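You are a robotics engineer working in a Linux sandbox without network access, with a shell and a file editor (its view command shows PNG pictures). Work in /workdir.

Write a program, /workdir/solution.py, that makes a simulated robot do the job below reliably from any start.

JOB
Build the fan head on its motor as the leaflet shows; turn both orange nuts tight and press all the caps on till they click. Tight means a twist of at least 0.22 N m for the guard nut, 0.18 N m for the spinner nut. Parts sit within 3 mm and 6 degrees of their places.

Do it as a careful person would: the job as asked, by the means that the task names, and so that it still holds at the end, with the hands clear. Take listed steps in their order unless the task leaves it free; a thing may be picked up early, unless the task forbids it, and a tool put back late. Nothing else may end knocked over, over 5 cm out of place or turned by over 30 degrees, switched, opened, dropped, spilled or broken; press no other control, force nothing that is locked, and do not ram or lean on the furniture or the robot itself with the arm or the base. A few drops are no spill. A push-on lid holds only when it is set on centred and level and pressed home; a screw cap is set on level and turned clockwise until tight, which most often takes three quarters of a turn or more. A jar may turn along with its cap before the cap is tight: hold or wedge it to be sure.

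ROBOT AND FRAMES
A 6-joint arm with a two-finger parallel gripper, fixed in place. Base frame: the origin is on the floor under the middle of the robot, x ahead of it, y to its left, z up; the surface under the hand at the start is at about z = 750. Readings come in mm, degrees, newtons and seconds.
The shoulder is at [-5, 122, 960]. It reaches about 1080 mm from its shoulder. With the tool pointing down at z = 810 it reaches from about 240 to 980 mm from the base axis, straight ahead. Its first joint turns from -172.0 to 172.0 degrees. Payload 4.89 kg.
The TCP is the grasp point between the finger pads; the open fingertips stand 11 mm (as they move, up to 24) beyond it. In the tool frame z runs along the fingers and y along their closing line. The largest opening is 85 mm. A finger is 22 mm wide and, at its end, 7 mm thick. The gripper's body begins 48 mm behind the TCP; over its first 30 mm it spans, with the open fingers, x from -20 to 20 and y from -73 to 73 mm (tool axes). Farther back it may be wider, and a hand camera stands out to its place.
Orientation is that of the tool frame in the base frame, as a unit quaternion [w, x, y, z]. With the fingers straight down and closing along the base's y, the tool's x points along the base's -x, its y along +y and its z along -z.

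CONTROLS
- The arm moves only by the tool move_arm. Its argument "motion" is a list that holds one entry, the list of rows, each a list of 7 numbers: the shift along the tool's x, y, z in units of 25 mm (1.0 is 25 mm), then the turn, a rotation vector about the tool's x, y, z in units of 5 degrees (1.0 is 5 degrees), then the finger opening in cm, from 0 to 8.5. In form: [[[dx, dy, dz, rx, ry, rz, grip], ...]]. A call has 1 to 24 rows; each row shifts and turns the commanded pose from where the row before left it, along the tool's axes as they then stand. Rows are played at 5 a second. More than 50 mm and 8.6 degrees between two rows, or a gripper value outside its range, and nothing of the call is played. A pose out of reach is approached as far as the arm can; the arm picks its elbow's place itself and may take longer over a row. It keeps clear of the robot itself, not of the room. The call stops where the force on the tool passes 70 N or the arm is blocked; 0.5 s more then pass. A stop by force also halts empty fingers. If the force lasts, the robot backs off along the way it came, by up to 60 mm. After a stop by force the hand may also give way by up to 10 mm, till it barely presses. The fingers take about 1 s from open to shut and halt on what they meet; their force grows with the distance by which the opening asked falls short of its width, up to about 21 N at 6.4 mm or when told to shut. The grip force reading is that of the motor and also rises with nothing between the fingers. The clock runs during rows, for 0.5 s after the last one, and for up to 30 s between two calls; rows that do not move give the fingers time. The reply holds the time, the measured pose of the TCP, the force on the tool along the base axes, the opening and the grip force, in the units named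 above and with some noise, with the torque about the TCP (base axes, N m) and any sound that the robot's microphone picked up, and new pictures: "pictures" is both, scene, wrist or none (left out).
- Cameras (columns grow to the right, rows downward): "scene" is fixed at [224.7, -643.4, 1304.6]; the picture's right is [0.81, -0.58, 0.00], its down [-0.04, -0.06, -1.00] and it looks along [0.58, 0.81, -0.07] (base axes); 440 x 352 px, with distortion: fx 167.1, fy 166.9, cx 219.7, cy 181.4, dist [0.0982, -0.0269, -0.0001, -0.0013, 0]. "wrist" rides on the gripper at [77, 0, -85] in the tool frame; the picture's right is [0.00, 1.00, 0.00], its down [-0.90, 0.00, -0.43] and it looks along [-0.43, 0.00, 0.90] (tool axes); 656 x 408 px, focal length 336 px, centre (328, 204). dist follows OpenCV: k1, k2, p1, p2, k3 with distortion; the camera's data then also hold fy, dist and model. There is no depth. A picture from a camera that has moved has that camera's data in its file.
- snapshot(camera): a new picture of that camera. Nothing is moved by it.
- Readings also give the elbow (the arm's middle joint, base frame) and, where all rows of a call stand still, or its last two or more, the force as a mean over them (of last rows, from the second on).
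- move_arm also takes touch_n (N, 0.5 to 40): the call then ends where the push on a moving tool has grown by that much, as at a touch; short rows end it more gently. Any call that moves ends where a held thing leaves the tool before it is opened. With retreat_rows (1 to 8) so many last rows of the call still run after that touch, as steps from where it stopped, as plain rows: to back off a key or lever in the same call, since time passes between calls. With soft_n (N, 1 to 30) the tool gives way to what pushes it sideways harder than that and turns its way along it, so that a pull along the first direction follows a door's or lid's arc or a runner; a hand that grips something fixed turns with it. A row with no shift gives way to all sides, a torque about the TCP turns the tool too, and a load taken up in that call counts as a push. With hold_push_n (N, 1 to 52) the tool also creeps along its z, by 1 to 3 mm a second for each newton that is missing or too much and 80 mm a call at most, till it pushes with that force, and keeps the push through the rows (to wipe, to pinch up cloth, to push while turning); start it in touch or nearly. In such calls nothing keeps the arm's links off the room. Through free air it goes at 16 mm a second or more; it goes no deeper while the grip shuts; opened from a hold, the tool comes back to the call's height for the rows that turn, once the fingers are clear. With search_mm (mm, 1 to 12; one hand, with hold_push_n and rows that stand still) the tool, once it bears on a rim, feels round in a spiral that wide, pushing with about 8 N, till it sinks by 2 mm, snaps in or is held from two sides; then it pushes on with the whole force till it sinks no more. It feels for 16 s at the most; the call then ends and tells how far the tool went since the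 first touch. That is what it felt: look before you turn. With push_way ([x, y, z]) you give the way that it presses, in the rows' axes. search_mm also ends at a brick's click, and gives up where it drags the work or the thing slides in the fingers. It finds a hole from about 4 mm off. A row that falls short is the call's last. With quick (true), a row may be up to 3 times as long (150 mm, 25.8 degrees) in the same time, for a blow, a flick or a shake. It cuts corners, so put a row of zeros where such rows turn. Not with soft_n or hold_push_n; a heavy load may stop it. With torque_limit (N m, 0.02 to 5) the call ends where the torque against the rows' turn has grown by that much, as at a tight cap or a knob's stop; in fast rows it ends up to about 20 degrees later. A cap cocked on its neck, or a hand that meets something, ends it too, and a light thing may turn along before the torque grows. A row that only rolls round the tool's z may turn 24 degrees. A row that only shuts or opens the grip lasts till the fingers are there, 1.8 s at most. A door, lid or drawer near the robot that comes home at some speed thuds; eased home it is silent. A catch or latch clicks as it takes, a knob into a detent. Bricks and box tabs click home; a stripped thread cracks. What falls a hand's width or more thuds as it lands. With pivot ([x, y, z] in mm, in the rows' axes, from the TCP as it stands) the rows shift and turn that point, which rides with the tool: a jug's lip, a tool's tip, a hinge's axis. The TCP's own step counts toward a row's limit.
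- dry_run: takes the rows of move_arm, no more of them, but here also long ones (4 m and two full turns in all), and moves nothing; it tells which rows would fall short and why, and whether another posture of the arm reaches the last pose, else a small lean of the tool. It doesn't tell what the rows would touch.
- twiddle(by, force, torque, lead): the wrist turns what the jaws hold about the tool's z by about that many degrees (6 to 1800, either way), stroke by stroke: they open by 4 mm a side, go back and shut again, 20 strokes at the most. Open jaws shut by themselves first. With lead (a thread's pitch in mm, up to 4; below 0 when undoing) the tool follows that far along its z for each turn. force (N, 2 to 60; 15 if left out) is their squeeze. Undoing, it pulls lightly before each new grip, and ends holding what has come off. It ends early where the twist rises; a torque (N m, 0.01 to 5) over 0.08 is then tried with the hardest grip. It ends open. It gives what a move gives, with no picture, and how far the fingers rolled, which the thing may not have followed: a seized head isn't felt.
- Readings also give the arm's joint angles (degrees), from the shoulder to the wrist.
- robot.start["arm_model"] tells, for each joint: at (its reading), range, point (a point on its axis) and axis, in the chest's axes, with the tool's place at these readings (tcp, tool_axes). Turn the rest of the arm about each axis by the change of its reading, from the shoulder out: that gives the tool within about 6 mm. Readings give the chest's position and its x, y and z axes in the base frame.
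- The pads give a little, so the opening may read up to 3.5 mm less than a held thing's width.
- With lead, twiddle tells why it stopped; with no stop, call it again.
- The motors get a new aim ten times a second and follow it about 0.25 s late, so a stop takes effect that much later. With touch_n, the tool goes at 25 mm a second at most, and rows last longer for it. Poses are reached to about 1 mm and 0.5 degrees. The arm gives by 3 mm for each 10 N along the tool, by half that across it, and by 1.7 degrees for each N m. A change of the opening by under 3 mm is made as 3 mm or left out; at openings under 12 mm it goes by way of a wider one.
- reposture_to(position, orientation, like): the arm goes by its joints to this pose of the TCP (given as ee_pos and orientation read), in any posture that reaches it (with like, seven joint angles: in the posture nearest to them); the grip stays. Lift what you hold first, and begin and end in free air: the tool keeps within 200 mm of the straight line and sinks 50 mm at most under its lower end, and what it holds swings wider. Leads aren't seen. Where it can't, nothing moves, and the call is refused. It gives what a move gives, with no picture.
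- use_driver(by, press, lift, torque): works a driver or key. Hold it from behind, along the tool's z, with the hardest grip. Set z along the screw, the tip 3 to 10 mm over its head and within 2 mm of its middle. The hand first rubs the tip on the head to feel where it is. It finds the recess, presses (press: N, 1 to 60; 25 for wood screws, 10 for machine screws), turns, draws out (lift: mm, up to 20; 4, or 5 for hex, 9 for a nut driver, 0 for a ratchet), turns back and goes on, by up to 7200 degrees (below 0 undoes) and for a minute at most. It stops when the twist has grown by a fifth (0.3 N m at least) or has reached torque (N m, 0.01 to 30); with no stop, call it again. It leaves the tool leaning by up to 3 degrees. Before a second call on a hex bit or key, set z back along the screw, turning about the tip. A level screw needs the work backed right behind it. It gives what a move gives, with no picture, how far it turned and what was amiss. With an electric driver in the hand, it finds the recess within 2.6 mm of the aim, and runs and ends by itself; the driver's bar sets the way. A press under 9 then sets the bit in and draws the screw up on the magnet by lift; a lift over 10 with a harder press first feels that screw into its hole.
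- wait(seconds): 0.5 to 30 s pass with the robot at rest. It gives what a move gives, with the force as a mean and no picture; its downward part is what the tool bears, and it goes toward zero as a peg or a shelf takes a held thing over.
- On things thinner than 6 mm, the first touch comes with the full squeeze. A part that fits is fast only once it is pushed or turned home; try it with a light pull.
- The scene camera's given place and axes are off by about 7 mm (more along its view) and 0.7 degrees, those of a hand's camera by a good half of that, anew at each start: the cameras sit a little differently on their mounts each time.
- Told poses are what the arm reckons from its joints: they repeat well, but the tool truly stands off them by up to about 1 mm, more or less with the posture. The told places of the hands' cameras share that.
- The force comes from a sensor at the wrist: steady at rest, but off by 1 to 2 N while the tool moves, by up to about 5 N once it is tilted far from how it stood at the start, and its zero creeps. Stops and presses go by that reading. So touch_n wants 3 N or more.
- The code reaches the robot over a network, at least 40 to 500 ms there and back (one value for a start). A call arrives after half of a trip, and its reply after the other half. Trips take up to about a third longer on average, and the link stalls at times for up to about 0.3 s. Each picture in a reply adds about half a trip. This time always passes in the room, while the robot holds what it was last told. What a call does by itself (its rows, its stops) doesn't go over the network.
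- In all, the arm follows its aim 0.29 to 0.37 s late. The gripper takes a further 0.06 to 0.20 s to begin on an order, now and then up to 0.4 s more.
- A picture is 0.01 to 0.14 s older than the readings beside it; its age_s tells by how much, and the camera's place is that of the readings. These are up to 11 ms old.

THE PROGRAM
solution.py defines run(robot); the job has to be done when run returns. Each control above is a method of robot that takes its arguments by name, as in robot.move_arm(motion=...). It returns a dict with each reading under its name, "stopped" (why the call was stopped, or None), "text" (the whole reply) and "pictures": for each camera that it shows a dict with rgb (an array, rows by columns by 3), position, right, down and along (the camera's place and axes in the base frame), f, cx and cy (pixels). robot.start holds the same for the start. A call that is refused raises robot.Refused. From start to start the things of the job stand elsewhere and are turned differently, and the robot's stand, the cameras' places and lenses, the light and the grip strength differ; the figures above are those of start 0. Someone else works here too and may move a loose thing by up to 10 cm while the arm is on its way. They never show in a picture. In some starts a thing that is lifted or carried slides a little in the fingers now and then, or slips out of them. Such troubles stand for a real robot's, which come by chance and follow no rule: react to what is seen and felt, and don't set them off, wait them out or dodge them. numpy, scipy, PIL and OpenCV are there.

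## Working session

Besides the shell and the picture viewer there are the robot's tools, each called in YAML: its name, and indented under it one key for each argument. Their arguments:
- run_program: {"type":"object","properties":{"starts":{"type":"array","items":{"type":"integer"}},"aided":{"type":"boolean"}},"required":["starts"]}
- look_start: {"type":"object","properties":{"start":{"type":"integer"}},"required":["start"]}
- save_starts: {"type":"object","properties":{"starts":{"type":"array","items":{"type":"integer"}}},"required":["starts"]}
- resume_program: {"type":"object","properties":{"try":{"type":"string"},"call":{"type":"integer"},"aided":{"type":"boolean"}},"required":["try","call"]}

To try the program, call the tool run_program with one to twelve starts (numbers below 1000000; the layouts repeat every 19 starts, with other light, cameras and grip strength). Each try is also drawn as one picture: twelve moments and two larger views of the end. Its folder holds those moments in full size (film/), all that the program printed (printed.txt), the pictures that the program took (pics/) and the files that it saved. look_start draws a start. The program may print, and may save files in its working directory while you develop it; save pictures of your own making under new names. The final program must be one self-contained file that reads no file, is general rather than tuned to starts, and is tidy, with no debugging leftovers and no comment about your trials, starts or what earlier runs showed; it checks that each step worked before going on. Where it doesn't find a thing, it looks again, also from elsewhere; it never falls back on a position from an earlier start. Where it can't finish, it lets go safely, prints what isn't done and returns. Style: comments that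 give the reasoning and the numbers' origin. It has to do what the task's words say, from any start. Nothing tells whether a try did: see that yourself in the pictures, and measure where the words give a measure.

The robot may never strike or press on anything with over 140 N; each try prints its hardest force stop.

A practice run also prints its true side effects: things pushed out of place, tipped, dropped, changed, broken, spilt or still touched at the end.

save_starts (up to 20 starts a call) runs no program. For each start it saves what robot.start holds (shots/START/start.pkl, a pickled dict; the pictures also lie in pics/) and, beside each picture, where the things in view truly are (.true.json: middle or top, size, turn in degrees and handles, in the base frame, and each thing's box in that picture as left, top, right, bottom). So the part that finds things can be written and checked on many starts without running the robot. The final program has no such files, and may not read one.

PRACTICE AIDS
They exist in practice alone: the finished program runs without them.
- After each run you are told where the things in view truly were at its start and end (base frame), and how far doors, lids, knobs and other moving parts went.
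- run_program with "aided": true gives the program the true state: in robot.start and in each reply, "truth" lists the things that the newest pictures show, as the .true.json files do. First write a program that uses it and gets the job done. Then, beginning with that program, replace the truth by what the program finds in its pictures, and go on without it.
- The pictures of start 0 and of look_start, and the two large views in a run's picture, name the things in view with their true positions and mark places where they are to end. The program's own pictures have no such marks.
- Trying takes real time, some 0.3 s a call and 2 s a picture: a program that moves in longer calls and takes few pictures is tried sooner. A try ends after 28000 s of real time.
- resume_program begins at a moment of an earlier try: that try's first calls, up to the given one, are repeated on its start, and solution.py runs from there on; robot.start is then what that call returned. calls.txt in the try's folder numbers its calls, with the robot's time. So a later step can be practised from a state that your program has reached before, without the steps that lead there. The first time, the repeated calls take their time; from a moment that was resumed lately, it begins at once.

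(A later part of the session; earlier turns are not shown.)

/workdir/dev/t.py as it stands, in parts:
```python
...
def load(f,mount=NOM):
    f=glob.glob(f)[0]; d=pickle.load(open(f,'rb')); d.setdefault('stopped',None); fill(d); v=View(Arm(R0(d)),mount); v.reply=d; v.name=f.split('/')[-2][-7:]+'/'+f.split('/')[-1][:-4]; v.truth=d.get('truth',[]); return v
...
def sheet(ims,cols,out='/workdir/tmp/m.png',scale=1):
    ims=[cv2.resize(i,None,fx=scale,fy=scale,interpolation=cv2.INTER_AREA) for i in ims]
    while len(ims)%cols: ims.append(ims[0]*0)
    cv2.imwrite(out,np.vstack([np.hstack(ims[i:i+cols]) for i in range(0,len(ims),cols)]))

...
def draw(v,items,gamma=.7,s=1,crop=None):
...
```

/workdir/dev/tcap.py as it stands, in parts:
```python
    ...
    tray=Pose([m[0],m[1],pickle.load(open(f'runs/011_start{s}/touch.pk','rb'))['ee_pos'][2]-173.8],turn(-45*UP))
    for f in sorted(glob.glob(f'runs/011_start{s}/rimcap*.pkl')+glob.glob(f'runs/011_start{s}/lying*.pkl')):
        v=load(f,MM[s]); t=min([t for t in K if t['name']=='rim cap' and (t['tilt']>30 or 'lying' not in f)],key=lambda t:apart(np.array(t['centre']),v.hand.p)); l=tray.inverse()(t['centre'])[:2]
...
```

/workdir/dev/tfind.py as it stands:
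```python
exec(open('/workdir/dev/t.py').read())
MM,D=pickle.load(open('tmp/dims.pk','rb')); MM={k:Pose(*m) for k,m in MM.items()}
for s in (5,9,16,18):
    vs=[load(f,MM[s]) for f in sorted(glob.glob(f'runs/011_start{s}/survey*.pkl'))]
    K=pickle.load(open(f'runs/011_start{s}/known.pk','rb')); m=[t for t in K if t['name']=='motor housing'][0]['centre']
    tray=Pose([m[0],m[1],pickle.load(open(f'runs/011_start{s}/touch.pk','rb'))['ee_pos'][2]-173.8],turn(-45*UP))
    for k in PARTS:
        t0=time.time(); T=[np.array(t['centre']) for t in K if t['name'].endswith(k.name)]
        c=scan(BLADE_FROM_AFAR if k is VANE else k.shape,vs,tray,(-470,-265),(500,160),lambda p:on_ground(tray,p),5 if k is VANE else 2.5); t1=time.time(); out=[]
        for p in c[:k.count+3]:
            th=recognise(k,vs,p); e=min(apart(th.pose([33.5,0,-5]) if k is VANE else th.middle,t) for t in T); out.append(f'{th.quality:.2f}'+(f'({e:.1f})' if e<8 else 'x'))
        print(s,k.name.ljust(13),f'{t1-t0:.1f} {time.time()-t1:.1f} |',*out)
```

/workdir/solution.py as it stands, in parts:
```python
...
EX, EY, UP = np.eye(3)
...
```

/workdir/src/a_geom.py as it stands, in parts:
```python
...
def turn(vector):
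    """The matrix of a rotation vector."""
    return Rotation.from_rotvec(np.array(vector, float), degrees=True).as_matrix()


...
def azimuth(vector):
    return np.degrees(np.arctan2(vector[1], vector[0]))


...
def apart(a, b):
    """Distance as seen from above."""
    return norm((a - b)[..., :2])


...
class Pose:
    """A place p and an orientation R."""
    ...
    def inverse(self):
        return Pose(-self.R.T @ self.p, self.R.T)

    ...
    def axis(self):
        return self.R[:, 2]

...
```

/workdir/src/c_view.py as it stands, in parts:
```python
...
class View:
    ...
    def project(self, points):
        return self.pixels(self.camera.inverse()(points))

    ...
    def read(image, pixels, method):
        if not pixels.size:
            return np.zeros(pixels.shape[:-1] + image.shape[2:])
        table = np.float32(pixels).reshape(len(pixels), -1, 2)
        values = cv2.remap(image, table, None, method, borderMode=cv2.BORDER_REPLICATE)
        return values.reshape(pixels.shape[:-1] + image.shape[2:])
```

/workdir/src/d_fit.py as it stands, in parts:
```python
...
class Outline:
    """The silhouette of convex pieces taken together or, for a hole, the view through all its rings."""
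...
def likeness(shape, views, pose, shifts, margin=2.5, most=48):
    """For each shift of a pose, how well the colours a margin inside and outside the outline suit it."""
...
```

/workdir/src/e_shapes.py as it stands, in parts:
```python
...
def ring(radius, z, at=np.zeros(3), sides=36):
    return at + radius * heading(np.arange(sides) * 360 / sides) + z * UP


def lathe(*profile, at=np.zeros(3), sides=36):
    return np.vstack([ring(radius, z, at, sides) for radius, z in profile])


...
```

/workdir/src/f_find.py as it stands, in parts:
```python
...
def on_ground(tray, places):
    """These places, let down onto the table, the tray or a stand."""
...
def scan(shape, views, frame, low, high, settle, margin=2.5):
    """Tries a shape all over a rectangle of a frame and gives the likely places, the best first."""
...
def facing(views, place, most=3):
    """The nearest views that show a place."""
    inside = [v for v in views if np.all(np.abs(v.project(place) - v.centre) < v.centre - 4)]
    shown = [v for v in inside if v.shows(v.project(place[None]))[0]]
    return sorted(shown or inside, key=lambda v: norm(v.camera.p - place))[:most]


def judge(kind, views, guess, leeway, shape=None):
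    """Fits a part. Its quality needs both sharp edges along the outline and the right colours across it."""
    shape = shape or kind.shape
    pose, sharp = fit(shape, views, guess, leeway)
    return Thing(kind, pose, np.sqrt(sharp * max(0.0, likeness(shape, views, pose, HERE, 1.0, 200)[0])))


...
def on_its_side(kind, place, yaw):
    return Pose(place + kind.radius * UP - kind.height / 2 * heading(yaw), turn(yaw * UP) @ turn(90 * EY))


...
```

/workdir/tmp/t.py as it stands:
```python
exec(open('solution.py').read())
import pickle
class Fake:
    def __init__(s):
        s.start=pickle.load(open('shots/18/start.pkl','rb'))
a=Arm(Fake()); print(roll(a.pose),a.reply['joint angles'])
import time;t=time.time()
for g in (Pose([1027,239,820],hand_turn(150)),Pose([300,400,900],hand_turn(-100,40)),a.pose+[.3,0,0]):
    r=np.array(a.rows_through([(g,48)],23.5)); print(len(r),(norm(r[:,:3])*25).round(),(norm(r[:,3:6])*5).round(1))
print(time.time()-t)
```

```bash
cd /workdir && cat dev/expC.py dev/expB.py dev/expA.py && ls runs runs/011_start5 runs/014_start0 && cat runs/014_start0/printed.txt | cut -c1-260 | head -80
```

```text
def move(a,M,name,w,tipz,bottom,seat,yaw=45,yaw2=45,clear=14,ent=None,zs=945,top=914,pitch=0,P=None):
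    P=a.c(name)*FLAT if P is None else P; a.asked=min(85,w+clear)
    g=Pose(P+(tipz+fingertip(w))*UP,hand_turn(yaw,pitch))
    a.over(g+25*UP,zs); a.look('pre'); a.go(g,10); a.grip(0); a.say(name+' grip')
    dz=g.p[2]-bottom
    a.follow([(g+15*UP,8),(g.at_height(zs),30),(Pose(M+zs*UP,hand_turn(yaw2,pitch)),30),(Pose(M+(top+dz)*UP,hand_turn(yaw2,pitch)),10)]); a.look('above')
    fix=lambda:a.known.update({name:min([t for t in a.all if t['name']==name]+[a.known[name]],key=lambda t:apart(np.array(t['centre']),M))})
    fix(); a.tr(name)
    a.exact(a.pose+(M-a.c(name))*FLAT)
    if ent: a.go(a.pose.at_height(ent+dz),10)
    a.down(seat+dz-3,2,3); a.say('down'); a.look('down'); fix(); a.tr(name)
    return fix
def run(robot):
    a=X(robot); M=np.array([668.5,392.4,0])
    a.look('all',Pose(M-150*Vv+1100*UP,hand_turn(45)))
    move(a,M,'clamp disc',52,765.5,767,892,-45,-45)
    a.grip(62); a.look('rel',a.pose+40*UP,10); a.tr('clamp disc')
    move(a,M,'spinner nut',29,762,758,897,135,170)
    for i in range(8):
        a.asked=0
        a.play([a.row(rotation=(0,0,12))]*24,torque_limit=.1); a.say('stroke')
        if a.stopped: break
        a.asked=38; a.play([a.row()]+[a.row(rotation=(0,0,-24))]*12+[a.row((0,0,1))],pictures='wrist'); a.tr('spinner nut'); a.grip(0)
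    a.look('tight'); a.say('t'); a.tr('spinner nut')
    for i in range(8):
        if abs(a.reply['ft_torque'][2])>.3: break
        a.play([a.row(rotation=(0,0,4)),a.row()]); print(a.reply['joint angles'][6],a.reply['ft_torque'],a.reply.get('sound'))
    a.look('tight'); a.tr('spinner nut'); a.tr('vane hub')
    a.note(robot.twiddle(by=60,torque=.25,lead=1.25)); print(a.reply['text'],list(a.reply))
    a.grip(42); a.look('rel',a.pose+40*UP,10); a.tr('spinner nut')
    a.known['front guard']=dict(centre=[885.,168,786])
    move(a,M,'front guard',50,799,758,887,10,40,zs=990,top=925)
    a.grip(62); a.look('rel',a.pose+40*UP,10); a.tr('front guard')
    for P,ang,own in (((765,65,0),-105,True),((363,431,0),-165,False)):
        T=M+111.3*heading(ang); a.known['rim cap']=dict(centre=P)
        fix=move(a,T,'rim cap',14,763,758,890,45,ang+180,zs=960,top=905,P=np.array(P,float))
        if not own:
            a.grip(24); a.go(a.pose+22*UP,10); a.grip(0); a.look('rel'); fix(); a.tr('rim cap'); a.down(920)
        a.say('touch')
        a.down(a.pose.p[2]-20,2,30); a.say('press'); print(list(a.reply))
        a.grip(24); a.look('rel',a.pose+30*UP,10); fix(); a.tr('rim cap')
    a.known['hub cap']=dict(centre=[810.,18,769])
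    fix=move(a,M,'hub cap',38,765.5,764,938,45,45,zs=990,top=950)
    a.down(a.pose.p[2]-20,2,30); a.say('press')
    a.grip(50); a.look('rel',a.pose+30*UP,10); a.tr('hub cap')
def move(a,M,name,w,tipz,bottom,seat,yaw=45,yaw2=45,clear=14,ent=None):
    P=a.c(name)*FLAT; a.asked=min(85,w+clear)
    g=Pose(P+(tipz+fingertip(w))*UP,hand_turn(yaw))
    a.over(g+25*UP,950); a.look('pre'); a.go(g,10); a.grip(0); a.say(name+' grip')
    dz=g.p[2]-bottom
    a.follow([(g+15*UP,8),(g.at_height(945),30),(Pose(M+945*UP,hand_turn(yaw2)),30),(Pose(M+(914+dz)*UP,hand_turn(yaw2)),10)]); a.look('above'); a.tr(name)
    a.exact(a.pose+(M-a.c(name))*FLAT)
    if ent: a.go(a.pose.at_height(ent+dz),10)
    a.down(seat+dz-3,2,3); a.say('down'); a.look('down'); a.tr(name)
    return dz
def run(robot):
    a=X(robot); M=np.array([668.5,392.4,0])
    a.look('all',Pose(M-150*Vv+1100*UP,hand_turn(45)))
    dz=move(a,M,'guard washer',50,765.5,767,851,45,-45,ent=872)
    a.grip(60); a.look('rel',a.pose+40*UP,10); a.tr('guard washer')
    dz=move(a,M,'guard nut',49,764,758,854,135,135,ent=872)
    for i in range(2):
        a.note(robot.twiddle(by=1800,torque=.35,lead=3)); a.say('twiddle'); a.look('tw'); a.tr('guard nut'); a.tr('motor housing'); a.asked=a.opening
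    a.grip(62); a.look('rel',a.pose+40*UP,10); a.tr('guard nut')
    dz=move(a,M,'drive collar',19,765.5,766,870)
    a.grip(30); a.look('rel',a.pose+50*UP,10); a.tr('drive collar')
    dz=move(a,M,'vane hub',52,763,758,876)
    a.grip(62); a.look('rel',a.pose+40*UP,10); a.tr('vane hub')
def run(robot):
    a=X(robot)
    M=a.c('clamp disc')*FLAT-155*U+10*Vv
    a.look('motor',Pose(M+1000*UP,hand_turn(45))); a.tr('motor housing'); M=a.c('motor housing')*FLAT
    G=a.c('rear guard')*FLAT; gy=a.known['rear guard']['yaw']; print(M,G,gy)
    ang=gy+60*round((-135-gy)/60)
    a.asked=45
    g=Pose(G+108.7*heading(ang)+(786+fingertip(21))*UP,hand_turn(ang+90))
    a.over(g+30*UP); a.look('pre'); a.go(g,10); a.grip(0); a.say('grip')
    a.look('lift',a.pose+30*UP,8); a.tr('rear guard')
    a.go(a.pose.at_height(g.p[2]+165),15)
    # the pins lie along u, so a tab goes to -105 or -165
    ang2=-105
    h=Pose(M+108.7*heading(ang2)+(g.p[2]+165)*UP,hand_turn(ang2+90))
    a.go(h,20,swing=5); a.look('above'); a.tr('rear guard'); a.say('above')
    a.look('above',a.pose+(M-a.c('rear guard'))*FLAT); a.tr('rear guard')
    a.look('near',a.pose.at_height(g.p[2]+116),8); a.tr('rear guard')
    a.down(g.p[2]+88,1.5,3); a.say('down'); a.look('down'); a.tr('rear guard')
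    if a.known['rear guard']['foot_top_z'][0]>849:
        a.play([a.row()]*5,hold_push_n=4,search_mm=4); a.say('search'); a.look('searched'); a.tr('rear guard')
    a.grip(40); a.look('rel',a.pose+40*UP,10); a.tr('rear guard'); a.say('rel')
runs:
002_start1
003_start0
004_start0
005_start0
006_start0
007_start0
008_start0
009_start0
010_start0
011_start16
011_start18
011_start5
011_start9
012_start0
012_start19
012_start38
013_start0
014_start0

runs/011_start5:
cal_05.pkl
cal_06.pkl
cal_07.pkl
cal_08.pkl
calls.txt
clampdisc_11.pkl
drivecollar_15.pkl
fanvane_25.pkl
fanvane_26.pkl
film
film.png
frontguard_09.pkl
guardnut_14.pkl
guardwasher_13.pkl
hubcap_30.pkl
known.pk
lying_20.pkl
lying_21.pkl
lying_22.pkl
lying_23.pkl
lying_24.pkl
pics
printed.txt
rearguard_16.pkl
rimcap_17.pkl
rimcap_18.pkl
rimcap_19.pkl
rimcap_27.pkl
rimcap_28.pkl
rimcap_29.pkl
solution.py
spinnernut_12.pkl
survey_01.pkl
survey_02.pkl
survey_03.pkl
survey_04.pkl
touch.pk
vanehub_10.pkl

runs/014_start0:
01_all.pkl
02_pre.pkl
03_above.pkl
04_down.pkl
05_rel.pkl
06_pre.pkl
07_above.pkl
08_down.pkl
09_tight.pkl
10_tight.pkl
11_rel.pkl
12_pre.pkl
13_above.pkl
14_down.pkl
15_rel.pkl
16_pre.pkl
17_above.pkl
18_down.pkl
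19_rel.pkl
20_pre.pkl
21_above.pkl
22_down.pkl
23_rel.pkl
24_rel.pkl
25_pre.pkl
26_above.pkl
27_down.pkl
28_rel.pkl
calls.txt
film
film.png
pics
printed.txt
solution.py
clamp disc grip t 257.4 [771.  276.  785.2] F [0.4, 0.2, 0.2] T [-0.06, 0.07, -0.02] w 51.9 | mean force: [0.41, -0.16, -0.05] / joints allow a turn about the tool's z of: [110.0, -230.0]
    clamp disc [668.0, 394.0, 917.0] yaw -40.0 tilt 1 [914.0, 920.0]
down t 269.1 [668.5 391.7 908.5] F [0.3, -0.4, -0.2] T [0.03, 0.06, 0.0] w 51.6 | joints allow a turn about the tool's z of: [100.0, -240.0]
    clamp disc [669.0, 392.0, 893.0] yaw -40.0 tilt 1 [890.0, 896.0]
    clamp disc [668.0, 392.0, 878.0] yaw -41.0 tilt 0 [876.0, 881.0]
spinner nut grip t 282.0 [719.2 224.  785.1] F [0.8, 0.0, 0.5] T [0.0, 0.14, -0.01] w 29.9 | mean force: [0.61, -0.05, 0.45] / joints allow a turn about the tool's z of: [300.0, -40.0]
    spinner nut [668.0, 393.0, 924.0] yaw -10.0 tilt 0 [913.0, 935.0]
down t 292.2 [668.4 392.5 931.6] F [0.8, -0.2, 0.6] T [-0.04, 0.06, -0.02] w 29.9 | joints allow a turn about the tool's z of: [320.0, -20.0] / stopped in row 6: the force on the tool changed by as much as was asked; the commanded pose now lies on the row's li
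    spinner nut [668.0, 392.0, 915.0] yaw -10.0 tilt 0 [904.0, 926.0]
stroke t 301.6 [668.1 393.  930.8] F [0.4, -0.5, -3.4] T [0.07, 0.04, 0.01] w 29.9 | joints allow a turn about the tool's z of: [30.0, -310.0]
    spinner nut [668.0, 392.0, 914.0] yaw 62.0 tilt 0 [903.0, 925.0]
stroke t 315.1 [667.9 392.7 929.8] F [0.4, 0.4, -2.7] T [-0.03, 0.11, -0.04] w 29.3 | joints allow a turn about the tool's z of: [30.0, -310.0]
    spinner nut [668.0, 393.0, 913.0] yaw 136.0 tilt 0 [902.0, 924.0]
stroke t 328.7 [667.8 393.2 928.5] F [0.6, 0.0, -0.5] T [0.07, 0.15, 0.0] w 29.9 | joints allow a turn about the tool's z of: [30.0, -310.0]
    spinner nut [668.0, 393.0, 912.0] yaw -152.0 tilt 0 [901.0, 923.0]
stroke t 343.0 [667.8 393.2 927.9] F [0.5, -0.4, -2.1] T [0.03, 0.16, -0.01] w 29.3 | joints allow a turn about the tool's z of: [30.0, -310.0]
    spinner nut [668.0, 393.0, 911.0] yaw -75.0 tilt 0 [900.0, 922.0]
stroke t 358.6 [668.1 393.  926.8] F [0.8, -0.5, -2.7] T [0.06, 0.11, 0.0] w 29.6 | joints allow a turn about the tool's z of: [30.0, -310.0]
    spinner nut [668.0, 393.0, 910.0] yaw -4.0 tilt 0 [899.0, 921.0]
stroke t 371.1 [667.9 392.9 925.4] F [1.1, -0.3, -3.0] T [0.04, 0.15, -0.03] w 29.6 | joints allow a turn about the tool's z of: [30.0, -310.0]
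    spinner nut [668.0, 393.0, 909.0] yaw 71.0 tilt 0 [898.0, 920.0]
stroke t 384.0 [668.1 393.1 924.8] F [0.8, -0.1, -2.7] T [-0.05, 0.09, 0.01] w 29.3 | joints allow a turn about the tool's z of: [30.0, -310.0]
    spinner nut [668.0, 393.0, 908.0] yaw 141.0 tilt 0 [897.0, 919.0]
stroke t 392.6 [668.4 393.1 925.1] F [2.3, 0.3, -0.5] T [0.04, 0.0, -0.05] w 29.3 | joints allow a turn about the tool's z of: [180.0, -160.0] / stopped in row 14: the torque grew by the amount asked; the commanded pose is now the measured one
t t 393.6 [668.4 393.1 925.1] F [3.7, 0.6, -0.5] T [0.09, 0.16, -0.06] w 29.3 | mean force: [3.3, 0.47, -0.35] / joints allow a turn about the tool's z of: [180.0, -160.0]
    spinner nut [668.0, 393.0, 908.0] yaw 17.0 tilt 0 [897.0, 919.0]
-8.2 [0.04, 0.06, 0.05] None
-4.5 [0.03, 0.1, 0.08] None
-0.6 [-0.01, 0.1, 0.09] None
3.9 [-0.11, 0.13, 0.09] None
7.7 [-0.01, 0.06, 0.18] None
11.6 [-0.07, 0.12, 0.25] None
15.7 [0.02, 0.14, 0.24] None
19.4 [-0.05, 0.13, 0.23] None
    spinner nut [668.0, 393.0, 908.0] yaw -11.0 tilt 0 [897.0, 919.0]
    vane hub [827.0, 332.0, 766.0] yaw -45.0 tilt 0 [758.0, 774.0]
clock: 421.6
ee_pos: [668.0, 392.6, 925.0]
orientation: [-0.001, 0.482, 0.876, -0.002]
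force: [0.7, 0.4, 0.2]
mean force: [0.49, 0.24, 0.11]
ft_torque: [-0.08, 0.13, -0.02]
opening: 44.4
grasp_force: 0.0
joint angles: [22.2, 35.4, 0.0, 75.4, 110.5, 90.1, 79.8]
elbow: [285.1, 99.8, 1306.1]
chest position: [0.0, -0.1, 960.1]
chest axes: [[1.0, 0.0, 0.0], [0.0, 1.0, 0.0], [0.0, 0.0, 1.0]]
fingers rolled: 60.0
strokes: 3 ['stopped', 'text', 'clock', 'ee_pos', 'orientation', 'force', 'mean force', 'ft_torque', 'opening', 'grasp_force', 'joint angles', 'elbow', 'chest position', 'chest axes', 'fingers rolled', 'strokes', 'truth', 'pictures']
    spinner nut [668.0, 393.0, 908.0] yaw -11.0 tilt 0 [897.0, 919.0]
front guard grip t 433.9 [885.1 168.5 819.7] F [0.1, -0.2, 0.4] T [-0.22, 0.07, -0.06] w 49.6 | mean force: [0.5, 0.3, 0.23] / joints allow a turn about the tool's z of: [180.0, -160.0]
    front guard [669.0, 393.0, 953.0] yaw 15.0 tilt 0 [923.0, 982.0]
down t 446.1 [668.9 392.8 949.7] F [1.0, 0.6, 0.6] T [-0.07, 0.14, 0.0] w 49.6 | joints allow a turn about the tool's z of: [190.0, -150.0] / stopped in row 21: the force on the tool changed by as much as was asked; the commanded pose now lies on the row's lin
    front guard [669.0, 393.0, 916.0] yaw 15.0 tilt 0 [888.0, 945.0]
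    front guard [669.0, 393.0, 916.0] yaw 15.0 tilt 0 [888.0, 945.0]
rim cap grip t 459.1 [765.   64.2 786.6] F [0.5, 0.2, -0.3] T [-0.04, 0.1, -0.03] w 13.6 | mean force: [0.53, 0.33, -0.18] / joints allow a turn about the tool's z of: [220.0, -120.0]
    rim cap [641.0, 287.0, 912.0] yaw -41.0 tilt 1 [905.0, 919.0]
down t 470.6 [638.6 284.4 920.2] F [0.6, 0.7, 1.4] T [-0.09, 0.08, 0.02] w 13.3 | joints allow a turn about the tool's z of: [230.0, -110.0] / stopped in row 9: the force on the tool changed by as much as was asked; the commanded pose now lies on the row's lin
    rim cap [639.0, 285.0, 899.0] yaw -41.0 tilt 1 [892.0, 906.0]
touch t 471.6 [638.5 284.4 920.3] F [0.7, 0.7, 1.1] T [-0.1, 0.13, 0.01] w 13.3 | mean force: [0.75, 0.73, 1.1] / joints allow a turn about the tool's z of: [230.0, -110.0]
press t 474.4 [638.9 284.6 913.3] F [-4.4, -0.5, 27.6] T [-0.17, 0.2, 0.0] w 13.3 | joints allow a turn about the tool's z of: [230.0, -110.0] / heard: snap
['stopped', 'text', 'clock', 'ee_pos', 'orientation', 'force', 'ft_torque', 'opening', 'grasp_force', 'joint angles', 'elbow', "joints allow a turn about the tool's z of", 'chest position', 'chest axes', 'heard', 'truth', 'pictures']
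    rim cap [640.0, 285.0, 898.0] yaw -40.0 tilt 0 [891.0, 905.0]
rim cap grip t 486.1 [362.9 430.3 786.2] F [0.7, 1.2, 0.3] T [-0.18, 0.11, 0.01] w 13.6 | mean force: [0.77, 1.03, 0.29] / joints allow a turn about the tool's z of: [180.0, -170.0]
    rim cap [561.0, 364.0, 914.0] yaw -126.0 tilt 1 [907.0, 921.0]
down t 497.8 [561.  363.2 919.6] F [0.6, 1.1, 1.0] T [-0.13, 0.08, -0.01] w 13.6 | joints allow a turn about the tool's z of: [160.0, -180.0] / stopped in row 10: the force on the tool changed by as much as was asked; the commanded pose now lies on the row's l
    rim cap [561.0, 363.0, 899.0] yaw -126.0 tilt 1 [892.0, 906.0]
    rim cap [561.0, 363.0, 899.0] yaw -126.0 tilt 0 [892.0, 906.0]
touch t 506.1 [560.7 363.6 928.9] F [1.0, 0.6, 1.0] T [-0.12, 0.1, -0.03] w 0.0 | joints allow a turn about the tool's z of: [160.0, -180.0] / stopped in row 9: the force on the tool changed by as much as was asked; the commanded pose now lies on the row's lin
press t 508.6 [560.6 363.6 927.8] F [0.7, 0.7, 3.6] T [-0.09, 0.1, -0.03] w 0.0 | joints allow a turn about the tool's z of: [160.0, -180.0] / heard: snap / stopped in row 10: the force on the tool changed by as much as was asked; the commanded pose now lies o
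['stopped', 'text', 'clock', 'ee_pos', 'orientation', 'force', 'ft_torque', 'opening', 'grasp_force', 'joint angles', 'elbow', "joints allow a turn about the tool's z of", 'chest position', 'chest axes', 'heard', 'stopped in row 10', 'truth', 'pictures']
    rim cap [562.0, 362.0, 898.0] yaw -125.0 tilt 0 [891.0, 905.0]
hub cap grip t 521.2 [809.9  18.3 787.8] F [0.6, 0.7, 0.3] T [-0.13, 0.06, -0.01] w 38.0 | mean force: [0.46, 0.78, 0.52] / joints allow a turn about the tool's z of: [220.0, -120.0]
    hub cap [666.0, 390.0, 955.0] yaw -45.0 tilt 0 [949.0, 960.0]
down t 532.2 [669.2 393.3 964.1] F [0.9, 0.4, 0.7] T [-0.08, 0.13, -0.01] w 38.0 | joints allow a turn about the tool's z of: [190.0, -150.0] / stopped in row 7: the force on the tool changed by as much as was asked; the commanded pose now lies on the row's li
    hub cap [669.0, 393.0, 946.0] yaw -45.0 tilt 0 [940.0, 951.0]
press t 536.2 [669.2 393.7 960.6] F [0.7, 0.7, 2.5] T [-0.06, 0.16, -0.02] w 38.0 | joints allow a turn about the tool's z of: [190.0, -150.0] / heard: snap / stopped in row 10: the force on the tool changed by as much as was asked; the commanded pose now lies
    hub cap [669.0, 393.0, 944.0] yaw -45.0 tilt 0 [939.0, 950.0]
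```

View /workdir/start0/pics/000_wrist.png

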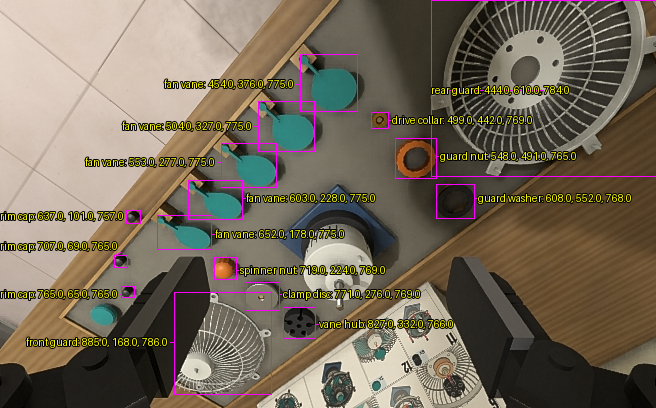

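```bash
cd /workdir && time python dev/tfind.py
```

```text
5 rear guard    1.3 1.3 | 0.81(0.6) 0.16x 0.20x 0.17x
5 front guard   1.5 0.7 | 0.21x 0.74(0.7) 0.23x 0.24x
5 vane          0.1 0.7 | 0.78(0.5) 0.78(0.1) 0.79(0.7) 0.78(0.2) 0.78(0.1) 0.27x 0.31x 0.21x
5 guard nut     0.4 0.1 | 0.82(0.3) 0.12x 0.14x 0.14x
5 spinner nut   0.4 0.1 | 0.76(0.9) 0.29x 0.17x 0.19x
5 hub cap       0.3 0.1 | 0.69(0.7) 0.33x 0.31x 0.33x
5 drive collar  0.3 0.1 | 0.75(0.0) 0.41x 0.37x 0.38x
5 vane hub      0.7 0.1 | 0.72(1.4) 0.32x 0.33x 0.34x
5 guard washer  0.4 0.1 | 0.65(0.7) 0.45x 0.25x 0.36x
5 clamp disc    0.4 0.0 | 0.53x 0.39x 0.38x 0.46x
5 rim cap       0.2 0.7 | 0.76(0.5) 0.59(1.2) 0.75(0.3) 0.75(0.5) 0.77(0.2) 0.51x 0.52x 0.50x 0.69x
9 rear guard    1.6 0.7 | 0.78(1.8) 0.15x 0.18x 0.11x
9 front guard   1.0 0.5 | 0.24x 0.68(1.0) 0.26x 0.16x
9 vane          0.1 1.0 | 0.76(1.4) 0.75(0.4) 0.74(0.9) 0.77(0.5) 0.74(0.9) 0.28x 0.23x 0.30x
9 guard nut     0.8 0.2 | 0.74(1.1) 0.12x 0.11x 0.12x
9 spinner nut   0.3 0.1 | 0.73(0.8) 0.20x 0.27x 0.26x
9 hub cap       0.3 0.1 | 0.63(1.0) 0.33x 0.34x 0.30x
9 drive collar  0.3 0.1 | 0.58(0.8) 0.31x 0.32x 0.34x
9 vane hub      0.7 0.1 | 0.69(0.5) 0.29x 0.30x 0.31x
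9 guard washer  0.4 0.1 | 0.60(1.4) 0.46x 0.31x 0.26x
9 clamp disc    0.5 0.1 | 0.57x 0.42x 0.37x 0.41x
9 rim cap       0.3 1.5 | 0.79(0.3) 0.77(0.2) 0.67(2.0) 0.56(7.1) 0.72(0.2) 0.55(3.5) 0.45x 0.49x 0.45x
16 rear guard    1.6 0.8 | 0.72(0.3) 0.22x 0.17x 0.17x
16 front guard   1.6 0.6 | 0.71(0.9) 0.25x 0.25x 0.25x
16 vane          0.1 1.0 | 0.75(0.2) 0.79(1.0) 0.79(0.6) 0.78(0.3) 0.75(0.8) 0.29x 0.31x 0.25x
16 guard nut     0.7 0.2 | 0.77(0.3) 0.16x 0.16x 0.14x
16 spinner nut   0.4 0.1 | 0.75(0.8) 0.27x 0.22x 0.18x
16 hub cap       0.4 0.1 | 0.70(0.7) 0.36x 0.34x 0.31x
16 drive collar  0.4 0.1 | 0.74(0.7) 0.39x 0.33x 0.36x
16 vane hub      0.8 0.2 | 0.69(1.0) 0.31x 0.38x 0.32x
16 guard washer  0.7 0.2 | 0.70(1.2) 0.46x 0.27x 0.28x
16 clamp disc    0.6 0.1 | 0.58x 0.42x 0.35x 0.42x
16 rim cap       0.3 1.4 | 0.87(0.4) 0.82(0.8) 0.76(0.7) 0.77(0.7) 0.73(0.5) 0.72(1.0) 0.51x 0.62x 0.44x
18 rear guard    1.3 0.7 | 0.82(1.3) 0.22x 0.14x 0.21x
18 front guard   1.2 0.4 | 0.70(0.6) 0.22x 0.32x 0.20x
18 vane          0.1 1.4 | 0.79(0.2) 0.79(0.6) 0.78(0.1) 0.79(0.7) 0.80(0.0) 0.26x 0.28x 0.32x
18 guard nut     0.5 0.1 | 0.77(0.8) 0.14x 0.13x 0.13x
18 spinner nut   0.3 0.1 | 0.79(0.5) 0.27x 0.19x 0.17x
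18 hub cap       0.3 0.1 | 0.72(0.7) 0.33x 0.31x 0.35x
18 drive collar  0.3 0.1 | 0.73(1.1) 0.39x 0.38x 0.37x
18 vane hub      0.8 0.2 | 0.76(0.6) 0.31x 0.31x 0.32x
18 guard washer  0.5 0.1 | 0.67(0.2) 0.48x 0.34x 0.31x
18 clamp disc    0.4 0.0 | 0.61x 0.44x 0.39x 0.40x
18 rim cap       0.3 0.9 | 0.76(0.5) 0.82(0.6) 0.84(0.4) 0.79(0.4) 0.53(5.6) 0.51(5.7) 0.51x 0.49x 0.67x
real	0m43.675s
user	0m46.883s
sys	0m0.096s
```

```bash
cd /workdir && cat > dev/tdisc.py <<'E'
exec(open('/workdir/dev/t.py').read())
MM,D=pickle.load(open('tmp/dims.pk','rb')); MM={k:Pose(*m) for k,m in MM.items()}
ims=[]
for s in (5,9,16,18):
    vs=[load(f,MM[s]) for f in sorted(glob.glob(f'runs/011_start{s}/survey*.pkl'))+glob.glob(f'runs/011_start{s}/clampdisc*.pkl')]
    K=pickle.load(open(f'runs/011_start{s}/known.pk','rb')); m=[t for t in K if t['name']=='motor housing'][0]['centre']
    tray=Pose([m[0],m[1],pickle.load(open(f'runs/011_start{s}/touch.pk','rb'))['ee_pos'][2]-173.8],turn(-45*UP))
    t=[t for t in K if t['name']=='clamp disc'][0]; p=on_ground(tray,np.array(t['centre']))
    for v in facing(vs,p,4):
        th=judge(DISC,[v],Pose(p),(3,3,.3,0,0,0)); print(s,v.name,th.quality,th.pose.p-p,likeness(DISC.shape,[v],th.pose,HERE))
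        ims.append(draw(v,[(DISC.shape,th.pose)],.7,2,(150,150)))
    while len(ims)%4: ims.append(ims[0]*0)
sheet(ims,4)
E
python dev/tdisc.py
```

```text
5 _start5/clampdisc_11 0.7290825023379075 [ 0.58 -0.2  -0.07] [0.68]
5 _start5/survey_02 0.5881740365768364 [1.05 0.66 0.01] [0.62]
5 _start5/survey_01 0.41659895888428267 [0.19 0.75 0.01] [0.4]
5 _start5/survey_03 0.3813037991773689 [0.18 0.45 0.  ] [0.37]
9 _start9/clampdisc_10 0.7618647474704296 [-0.53 -0.49 -0.09] [0.9]
9 _start9/survey_02 0.40046477376299333 [0.47 0.39 0.  ] [0.4]
9 _start9/survey_01 0.3364004832817888 [0.36 1.8  0.01] [0.31]
9 _start9/survey_03 0.35691151559296824 [0.52 0.57 0.  ] [0.34]
16 start16/clampdisc_11 0.8118640382614013 [ 0.19 -0.25 -0.07] [0.9]
16 start16/survey_01 0.3664162870726552 [0.67 1.61 0.01] [0.33]
16 start16/survey_03 0.4210494694993478 [ 0.6  -0.66  0.  ] [0.41]
18 start18/clampdisc_11 0.775048416784191 [ 0.12  0.08 -0.05] [0.89]
18 start18/survey_01 0.4359077468090169 [0.21 1.   0.01] [0.43]
18 start18/survey_03 0.35330904300799154 [ 0.97 -0.19  0.01] [0.32]
```

View /workdir/tmp/m.png

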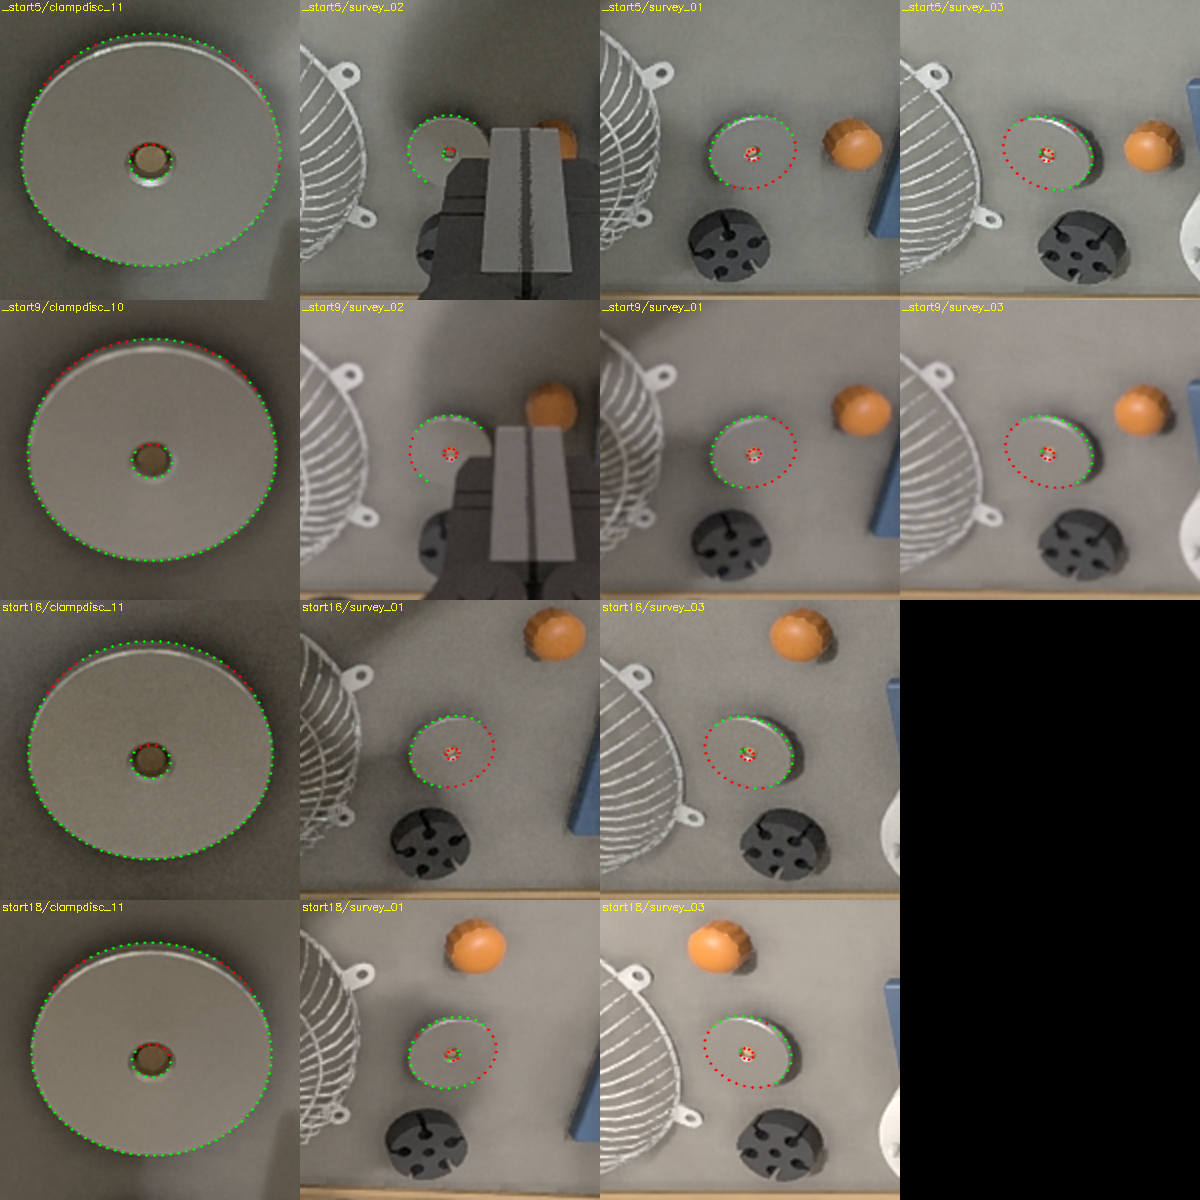

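```bash
cd /workdir && cat > dev/tcap2.py <<'E'
exec(open('/workdir/dev/t.py').read())
MM,D=pickle.load(open('tmp/dims.pk','rb')); MM={k:Pose(*m) for k,m in MM.items()}
ims=[]
for s in (5,9,16,18):
    K=pickle.load(open(f'runs/011_start{s}/known.pk','rb'))
    for f in sorted(glob.glob(f'runs/011_start{s}/rimcap*.pkl')+glob.glob(f'runs/011_start{s}/lying*.pkl')):
        v=load(f,MM[s]); t=min([t for t in K if t['name']=='rim cap' and (t['tilt']>30 or 'lying' not in f)],key=lambda t:apart(np.array(t['centre']),v.hand.p))
        c=np.array(t['centre']); px=v.project(c)
        im=draw(v,[([],Pose(c))][:1] and [([Outline(DARK,ring(.1,0))],Pose(c))],.55,2.4,(56,56))
        cv2.putText(im,f"t{t['tilt']} {px[0]:.0f},{px[1]:.0f} z{v.hand.p[2]:.0f}",(2,128),0,.35,(0,255,255)); ims.append(im)
sheet(ims,9)
E
python dev/tcap2.py; python - <<'E'
import json,glob
for s in range(19):
    T=[]
    for f in glob.glob(f'/workdir/shots/{s}/pics/*.true.json'):
        d=json.load(open(f)); T+=d if isinstance(d,list) else d.get('things',[])
    if s==0: print([t for t in T if 'vane' in t['name']][0])
    m=[t for t in T if t['name']=='motor housing']
    print(s,m[0]['centre'] if m else None,sorted({(tuple(t['centre']),t['tilt']) for t in T if t['name']=='rim cap' and t['tilt']>5}), sorted({t['name'] for t in T}-{'rim cap','fan vane','motor housing','rear guard','front guard','guard nut','guard washer','vane hub','hub cap','spinner nut','clamp disc','drive collar'}))
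E
```

```text
{'name': 'vane hub', 'centre': [827.0, 332.0, 766.0], 'size': [52.0, 52.0, 16.0], 'yaw': -45.0, 'tilt': 0, 'foot_top_z': [758.0, 774.0], 'box': [283, 307, 315, 338]}
0 None [] []
1 None [] []
2 None [] []
3 None [] []
4 [633.0, 428.0, 833.0] [] []
5 None [((433.0, 500.0, 757.0), 88)] []
6 None [] []
7 None [] []
8 None [] []
9 None [] []
10 None [] []
11 None [] []
12 None [] []
13 None [((649.0, 76.0, 757.0), 87)] []
14 None [] []
15 None [] []
16 None [] []
17 None [] []
18 None [] []
```

View /workdir/tmp/m.png

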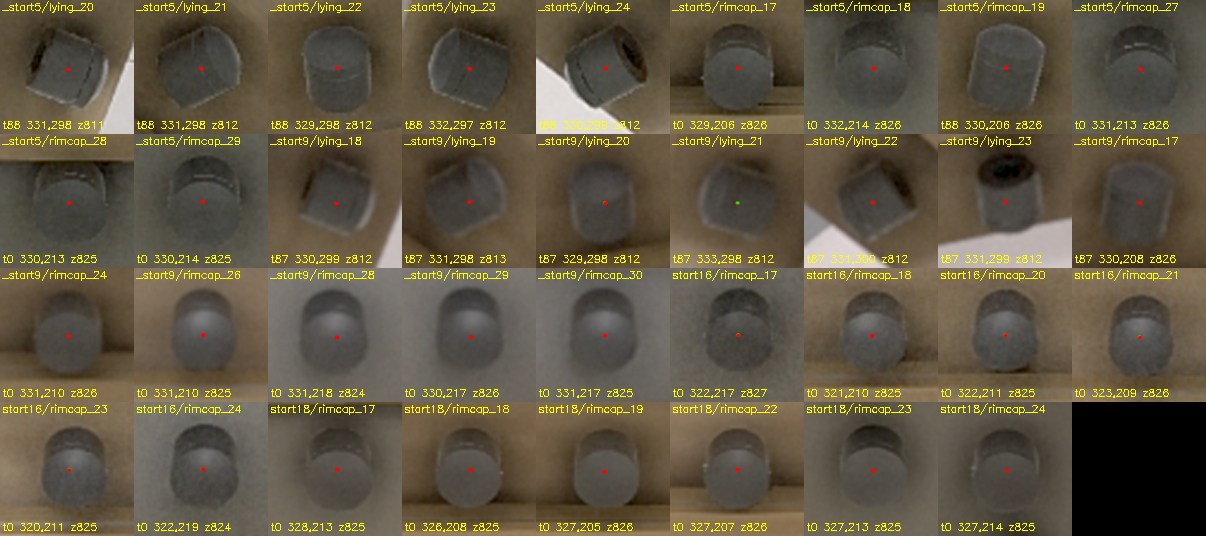

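```bash
cd /workdir && cat > dev/tcap.py <<'E'
exec(open('/workdir/dev/t.py').read())
MM,D=pickle.load(open('tmp/dims.pk','rb')); MM={k:Pose(*m) for k,m in MM.items()}
ims=[]
body=lathe((6.7, 0.1), (6.7, 11.7), (4, 13.6), (1, 14.1))
G=np.float32([-6,-0.3,5.5])
V={'grey':[Outline(G,body,spacing=3)],'crease':[Outline(G,body,spacing=3),Outline(ANY,ring(6.7,11.7),spacing=5)]}
for s in (5,9,16,18):
    K=pickle.load(open(f'runs/011_start{s}/known.pk','rb')); m=[t for t in K if t['name']=='motor housing'][0]['centre']
    tray=Pose([m[0],m[1],pickle.load(open(f'runs/011_start{s}/touch.pk','rb'))['ee_pos'][2]-173.8],turn(-45*UP))
    for f in sorted(glob.glob(f'runs/011_start{s}/rimcap*.pkl')+glob.glob(f'runs/011_start{s}/lying*.pkl')):
        v=load(f,MM[s]); t=min([t for t in K if t['name']=='rim cap' and (t['tilt']>30 or 'lying' not in f)],key=lambda t:apart(np.array(t['centre']),v.hand.p)); l=tray.inverse()(t['centre'])[:2]
        out=[]
        for n,sh in V.items():
            RIM_CAP.shape=sh
            c=scan(RIM_CAP.shape,[v],tray,l-18,l+18,lambda p:on_ground(tray,p),1.5)
            if not len(c): out.append('none'); continue
            up=judge(RIM_CAP,[v],Pose(c[0]),(3,3,.3,0,0,0)); L=[judge(RIM_CAP,[v],on_its_side(RIM_CAP,up.pose.p,y),(0.3,2,2,25,0,0)) for y in range(0,360,45)]
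            b=max(L,key=lambda t:t.quality); r=max([x for x in L if x.pose.axis@b.pose.axis<.8],key=lambda t:t.quality)
            out.append(f'up {up.quality:.2f} ({apart(up.middle,np.array(t["centre"])):.1f}) ly {b.quality:.2f} {azimuth(b.pose.axis):4.0f} ({apart(b.middle,np.array(t["centre"])):.1f}) nx {r.quality:.2f} {azimuth(r.pose.axis):4.0f} |')
        print(s,v.name[-9:],t['tilt'],t['yaw'],t['centre'][2],*out)
E
python dev/tcap.py
```

```text
5 /lying_20 88 -55.0 757.0 up 0.55 (1.3) ly 0.66 -135 (1.1) nx 0.60   50 | up 0.56 (1.4) ly 0.63 -140 (1.3) nx 0.61   49 |
5 /lying_21 88 -55.0 757.0 up 0.52 (1.4) ly 0.70 -140 (1.4) nx 0.67   46 | up 0.49 (1.8) ly 0.65 -141 (1.4) nx 0.56   49 |
5 /lying_22 88 -55.0 757.0 up 0.72 (1.0) ly 0.73   42 (1.0) nx 0.73 -138 | up 0.64 (1.1) ly 0.67   41 (1.0) nx 0.67 -139 |
5 /lying_23 88 -55.0 757.0 up 0.53 (1.2) ly 0.69   40 (1.0) nx 0.67 -138 | up 0.47 (1.4) ly 0.64 -141 (1.3) nx 0.60   38 |
5 /lying_24 88 -55.0 757.0 up 0.52 (1.7) ly 0.65   39 (1.6) nx 0.63 -138 | up 0.56 (1.4) ly 0.66   38 (1.7) nx 0.60 -140 |
5 rimcap_17 0 1.0 757.0 up 0.76 (0.1) ly 0.72 -135 (1.3) nx 0.68   46 | up 0.73 (0.1) ly 0.66 -135 (1.4) nx 0.61   46 |
5 rimcap_18 0 1.0 765.0 up 0.45 (0.4) ly 0.38   43 (0.2) nx 0.38 -140 | up 0.49 (0.5) ly 0.41 -134 (1.8) nx 0.40   46 |
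5 rimcap_19 88 -55.0 757.0 up 0.69 (0.2) ly 0.74 -141 (1.2) nx 0.70   41 | up 0.58 (0.3) ly 0.68 -141 (1.2) nx 0.60   41 |
5 rimcap_27 0 -132.0 765.0 up 0.48 (0.4) ly 0.44   45 (0.7) nx 0.43 -134 | up 0.48 (0.4) ly 0.45 -134 (0.9) nx 0.40   45 |
5 rimcap_28 0 -11.0 765.0 up 0.45 (0.4) ly 0.45   46 (0.2) nx 0.41 -134 | up 0.46 (0.6) ly 0.43 -128 (1.9) nx 0.43   45 |
5 rimcap_29 0 -45.0 765.0 up 0.56 (0.5) ly 0.48   46 (0.6) nx 0.48 -134 | up 0.53 (0.5) ly 0.49 -134 (1.2) nx 0.43   42 |
9 /lying_18 87 125.0 757.0 up 0.57 (1.9) ly 0.60 -133 (2.1) nx 0.60   50 | up 0.50 (3.7) ly 0.57   55 (1.9) nx 0.54 -143 |
9 /lying_19 87 125.0 757.0 up 0.46 (3.1) ly 0.62 -143 (2.0) nx 0.58   52 | up 0.44 (3.1) ly 0.60 -145 (1.9) nx 0.50   52 |
9 /lying_20 87 125.0 757.0 up 0.67 (1.1) ly 0.68   39 (1.4) nx 0.67 -140 | up 0.62 (1.2) ly 0.65   39 (1.4) nx 0.62 -140 |
9 /lying_21 87 125.0 757.0 up 0.47 (0.9) ly 0.64 -136 (0.8) nx 0.63   44 | up 0.43 (1.3) ly 0.57 -137 (1.0) nx 0.53   42 |
9 /lying_22 87 125.0 757.0 up 0.53 (1.4) ly 0.57   35 (1.8) nx 0.51  -94 | up 0.54 (1.3) ly 0.53   38 (2.2) nx 0.51  -91 |
9 /lying_23 87 125.0 757.0 up 0.68 (1.1) ly 0.67   39 (2.9) nx 0.67 -136 | up 0.64 (1.0) ly 0.67   39 (3.0) nx 0.60 -142 |
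9 rimcap_17 87 125.0 757.0 up 0.62 (1.8) ly 0.64   45 (1.7) nx 0.64 -136 | up 0.55 (1.7) ly 0.57   44 (1.7) nx 0.56 -142 |
9 rimcap_24 0 -17.0 757.0 up 0.72 (0.4) ly 0.66   47 (0.1) nx 0.66 -136 | up 0.71 (0.4) ly 0.60   47 (0.1) nx 0.59 -138 |
9 rimcap_26 0 -111.0 757.0 up 0.75 (0.6) ly 0.62 -133 (1.4) nx 0.60   44 | up 0.68 (0.6) ly 0.56 -136 (1.4) nx 0.54   44 |
9 rimcap_28 0 -45.0 765.0 up 0.56 (0.8) ly 0.45   45 (0.6) nx 0.44 -136 | up 0.61 (0.8) ly 0.45 -131 (1.9) nx 0.45   48 |
9 rimcap_29 0 -45.0 765.0 up 0.53 (0.9) ly 0.44   45 (0.7) nx 0.41 -135 | up 0.59 (1.0) ly 0.45   45 (0.7) nx 0.44 -132 |
9 rimcap_30 0 56.0 765.0 up 0.24 (5.5) ly 0.29   47 (5.3) nx 0.28  -48 | up 0.52 (0.5) ly 0.38   46 (0.5) nx 0.38 -130 |
16 rimcap_17 0 -56.0 765.0 up 0.49 (0.8) ly 0.41 -141 (2.1) nx 0.40   48 | up 0.57 (0.8) ly 0.44   47 (0.4) nx 0.44 -130 |
16 rimcap_18 0 -148.0 757.0 up 0.70 (0.7) ly 0.65 -141 (1.8) nx 0.64   41 | up 0.65 (0.8) ly 0.62 -141 (1.9) nx 0.56   42 |
16 rimcap_20 0 -42.0 757.0 up 0.77 (0.8) ly 0.65   46 (0.5) nx 0.63 -137 | up 0.74 (0.9) ly 0.60   47 (0.4) nx 0.60 -138 |
16 rimcap_21 0 43.0 757.0 up 0.78 (0.3) ly 0.67 -134 (1.0) nx 0.66   47 | up 0.74 (0.3) ly 0.60 -135 (0.9) nx 0.56   46 |
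16 rimcap_23 0 86.0 757.0 up 0.78 (1.1) ly 0.67 -134 (1.5) nx 0.65   44 | up 0.72 (1.1) ly 0.60 -135 (1.5) nx 0.55   45 |
16 rimcap_24 0 -45.0 765.0 up 0.59 (0.3) ly 0.48   47 (0.2) nx 0.45 -135 | up 0.64 (0.4) ly 0.49   48 (0.2) nx 0.48 -133 |
18 rimcap_17 0 109.0 765.0 up 0.43 (0.4) ly 0.37   45 (0.7) nx 0.36 -136 | up 0.50 (0.4) ly 0.39   44 (0.7) nx 0.37 -140 |
18 rimcap_18 0 -144.0 757.0 up 0.74 (0.5) ly 0.69 -135 (1.4) nx 0.68   45 | up 0.73 (0.5) ly 0.61 -136 (1.5) nx 0.60   46 |
18 rimcap_19 0 -54.0 757.0 up 0.77 (0.6) ly 0.71 -135 (1.7) nx 0.71   45 | up 0.76 (0.6) ly 0.64   44 (0.4) nx 0.63 -135 |
18 rimcap_22 0 116.0 757.0 up 0.70 (0.1) ly 0.64 -140 (0.9) nx 0.62   41 | up 0.64 (0.1) ly 0.61 -140 (1.1) nx 0.51   41 |
18 rimcap_23 0 -45.0 765.0 up 0.54 (0.8) ly 0.46   48 (0.5) nx 0.46 -133 | up 0.53 (0.8) ly 0.47 -129 (2.1) nx 0.41   49 |
18 rimcap_24 0 -45.0 765.0 up 0.40 (0.4) ly 0.38 -136 (0.8) nx 0.36   43 | up 0.41 (0.4) ly 0.36 -137 (0.8) nx 0.33   41 |
```

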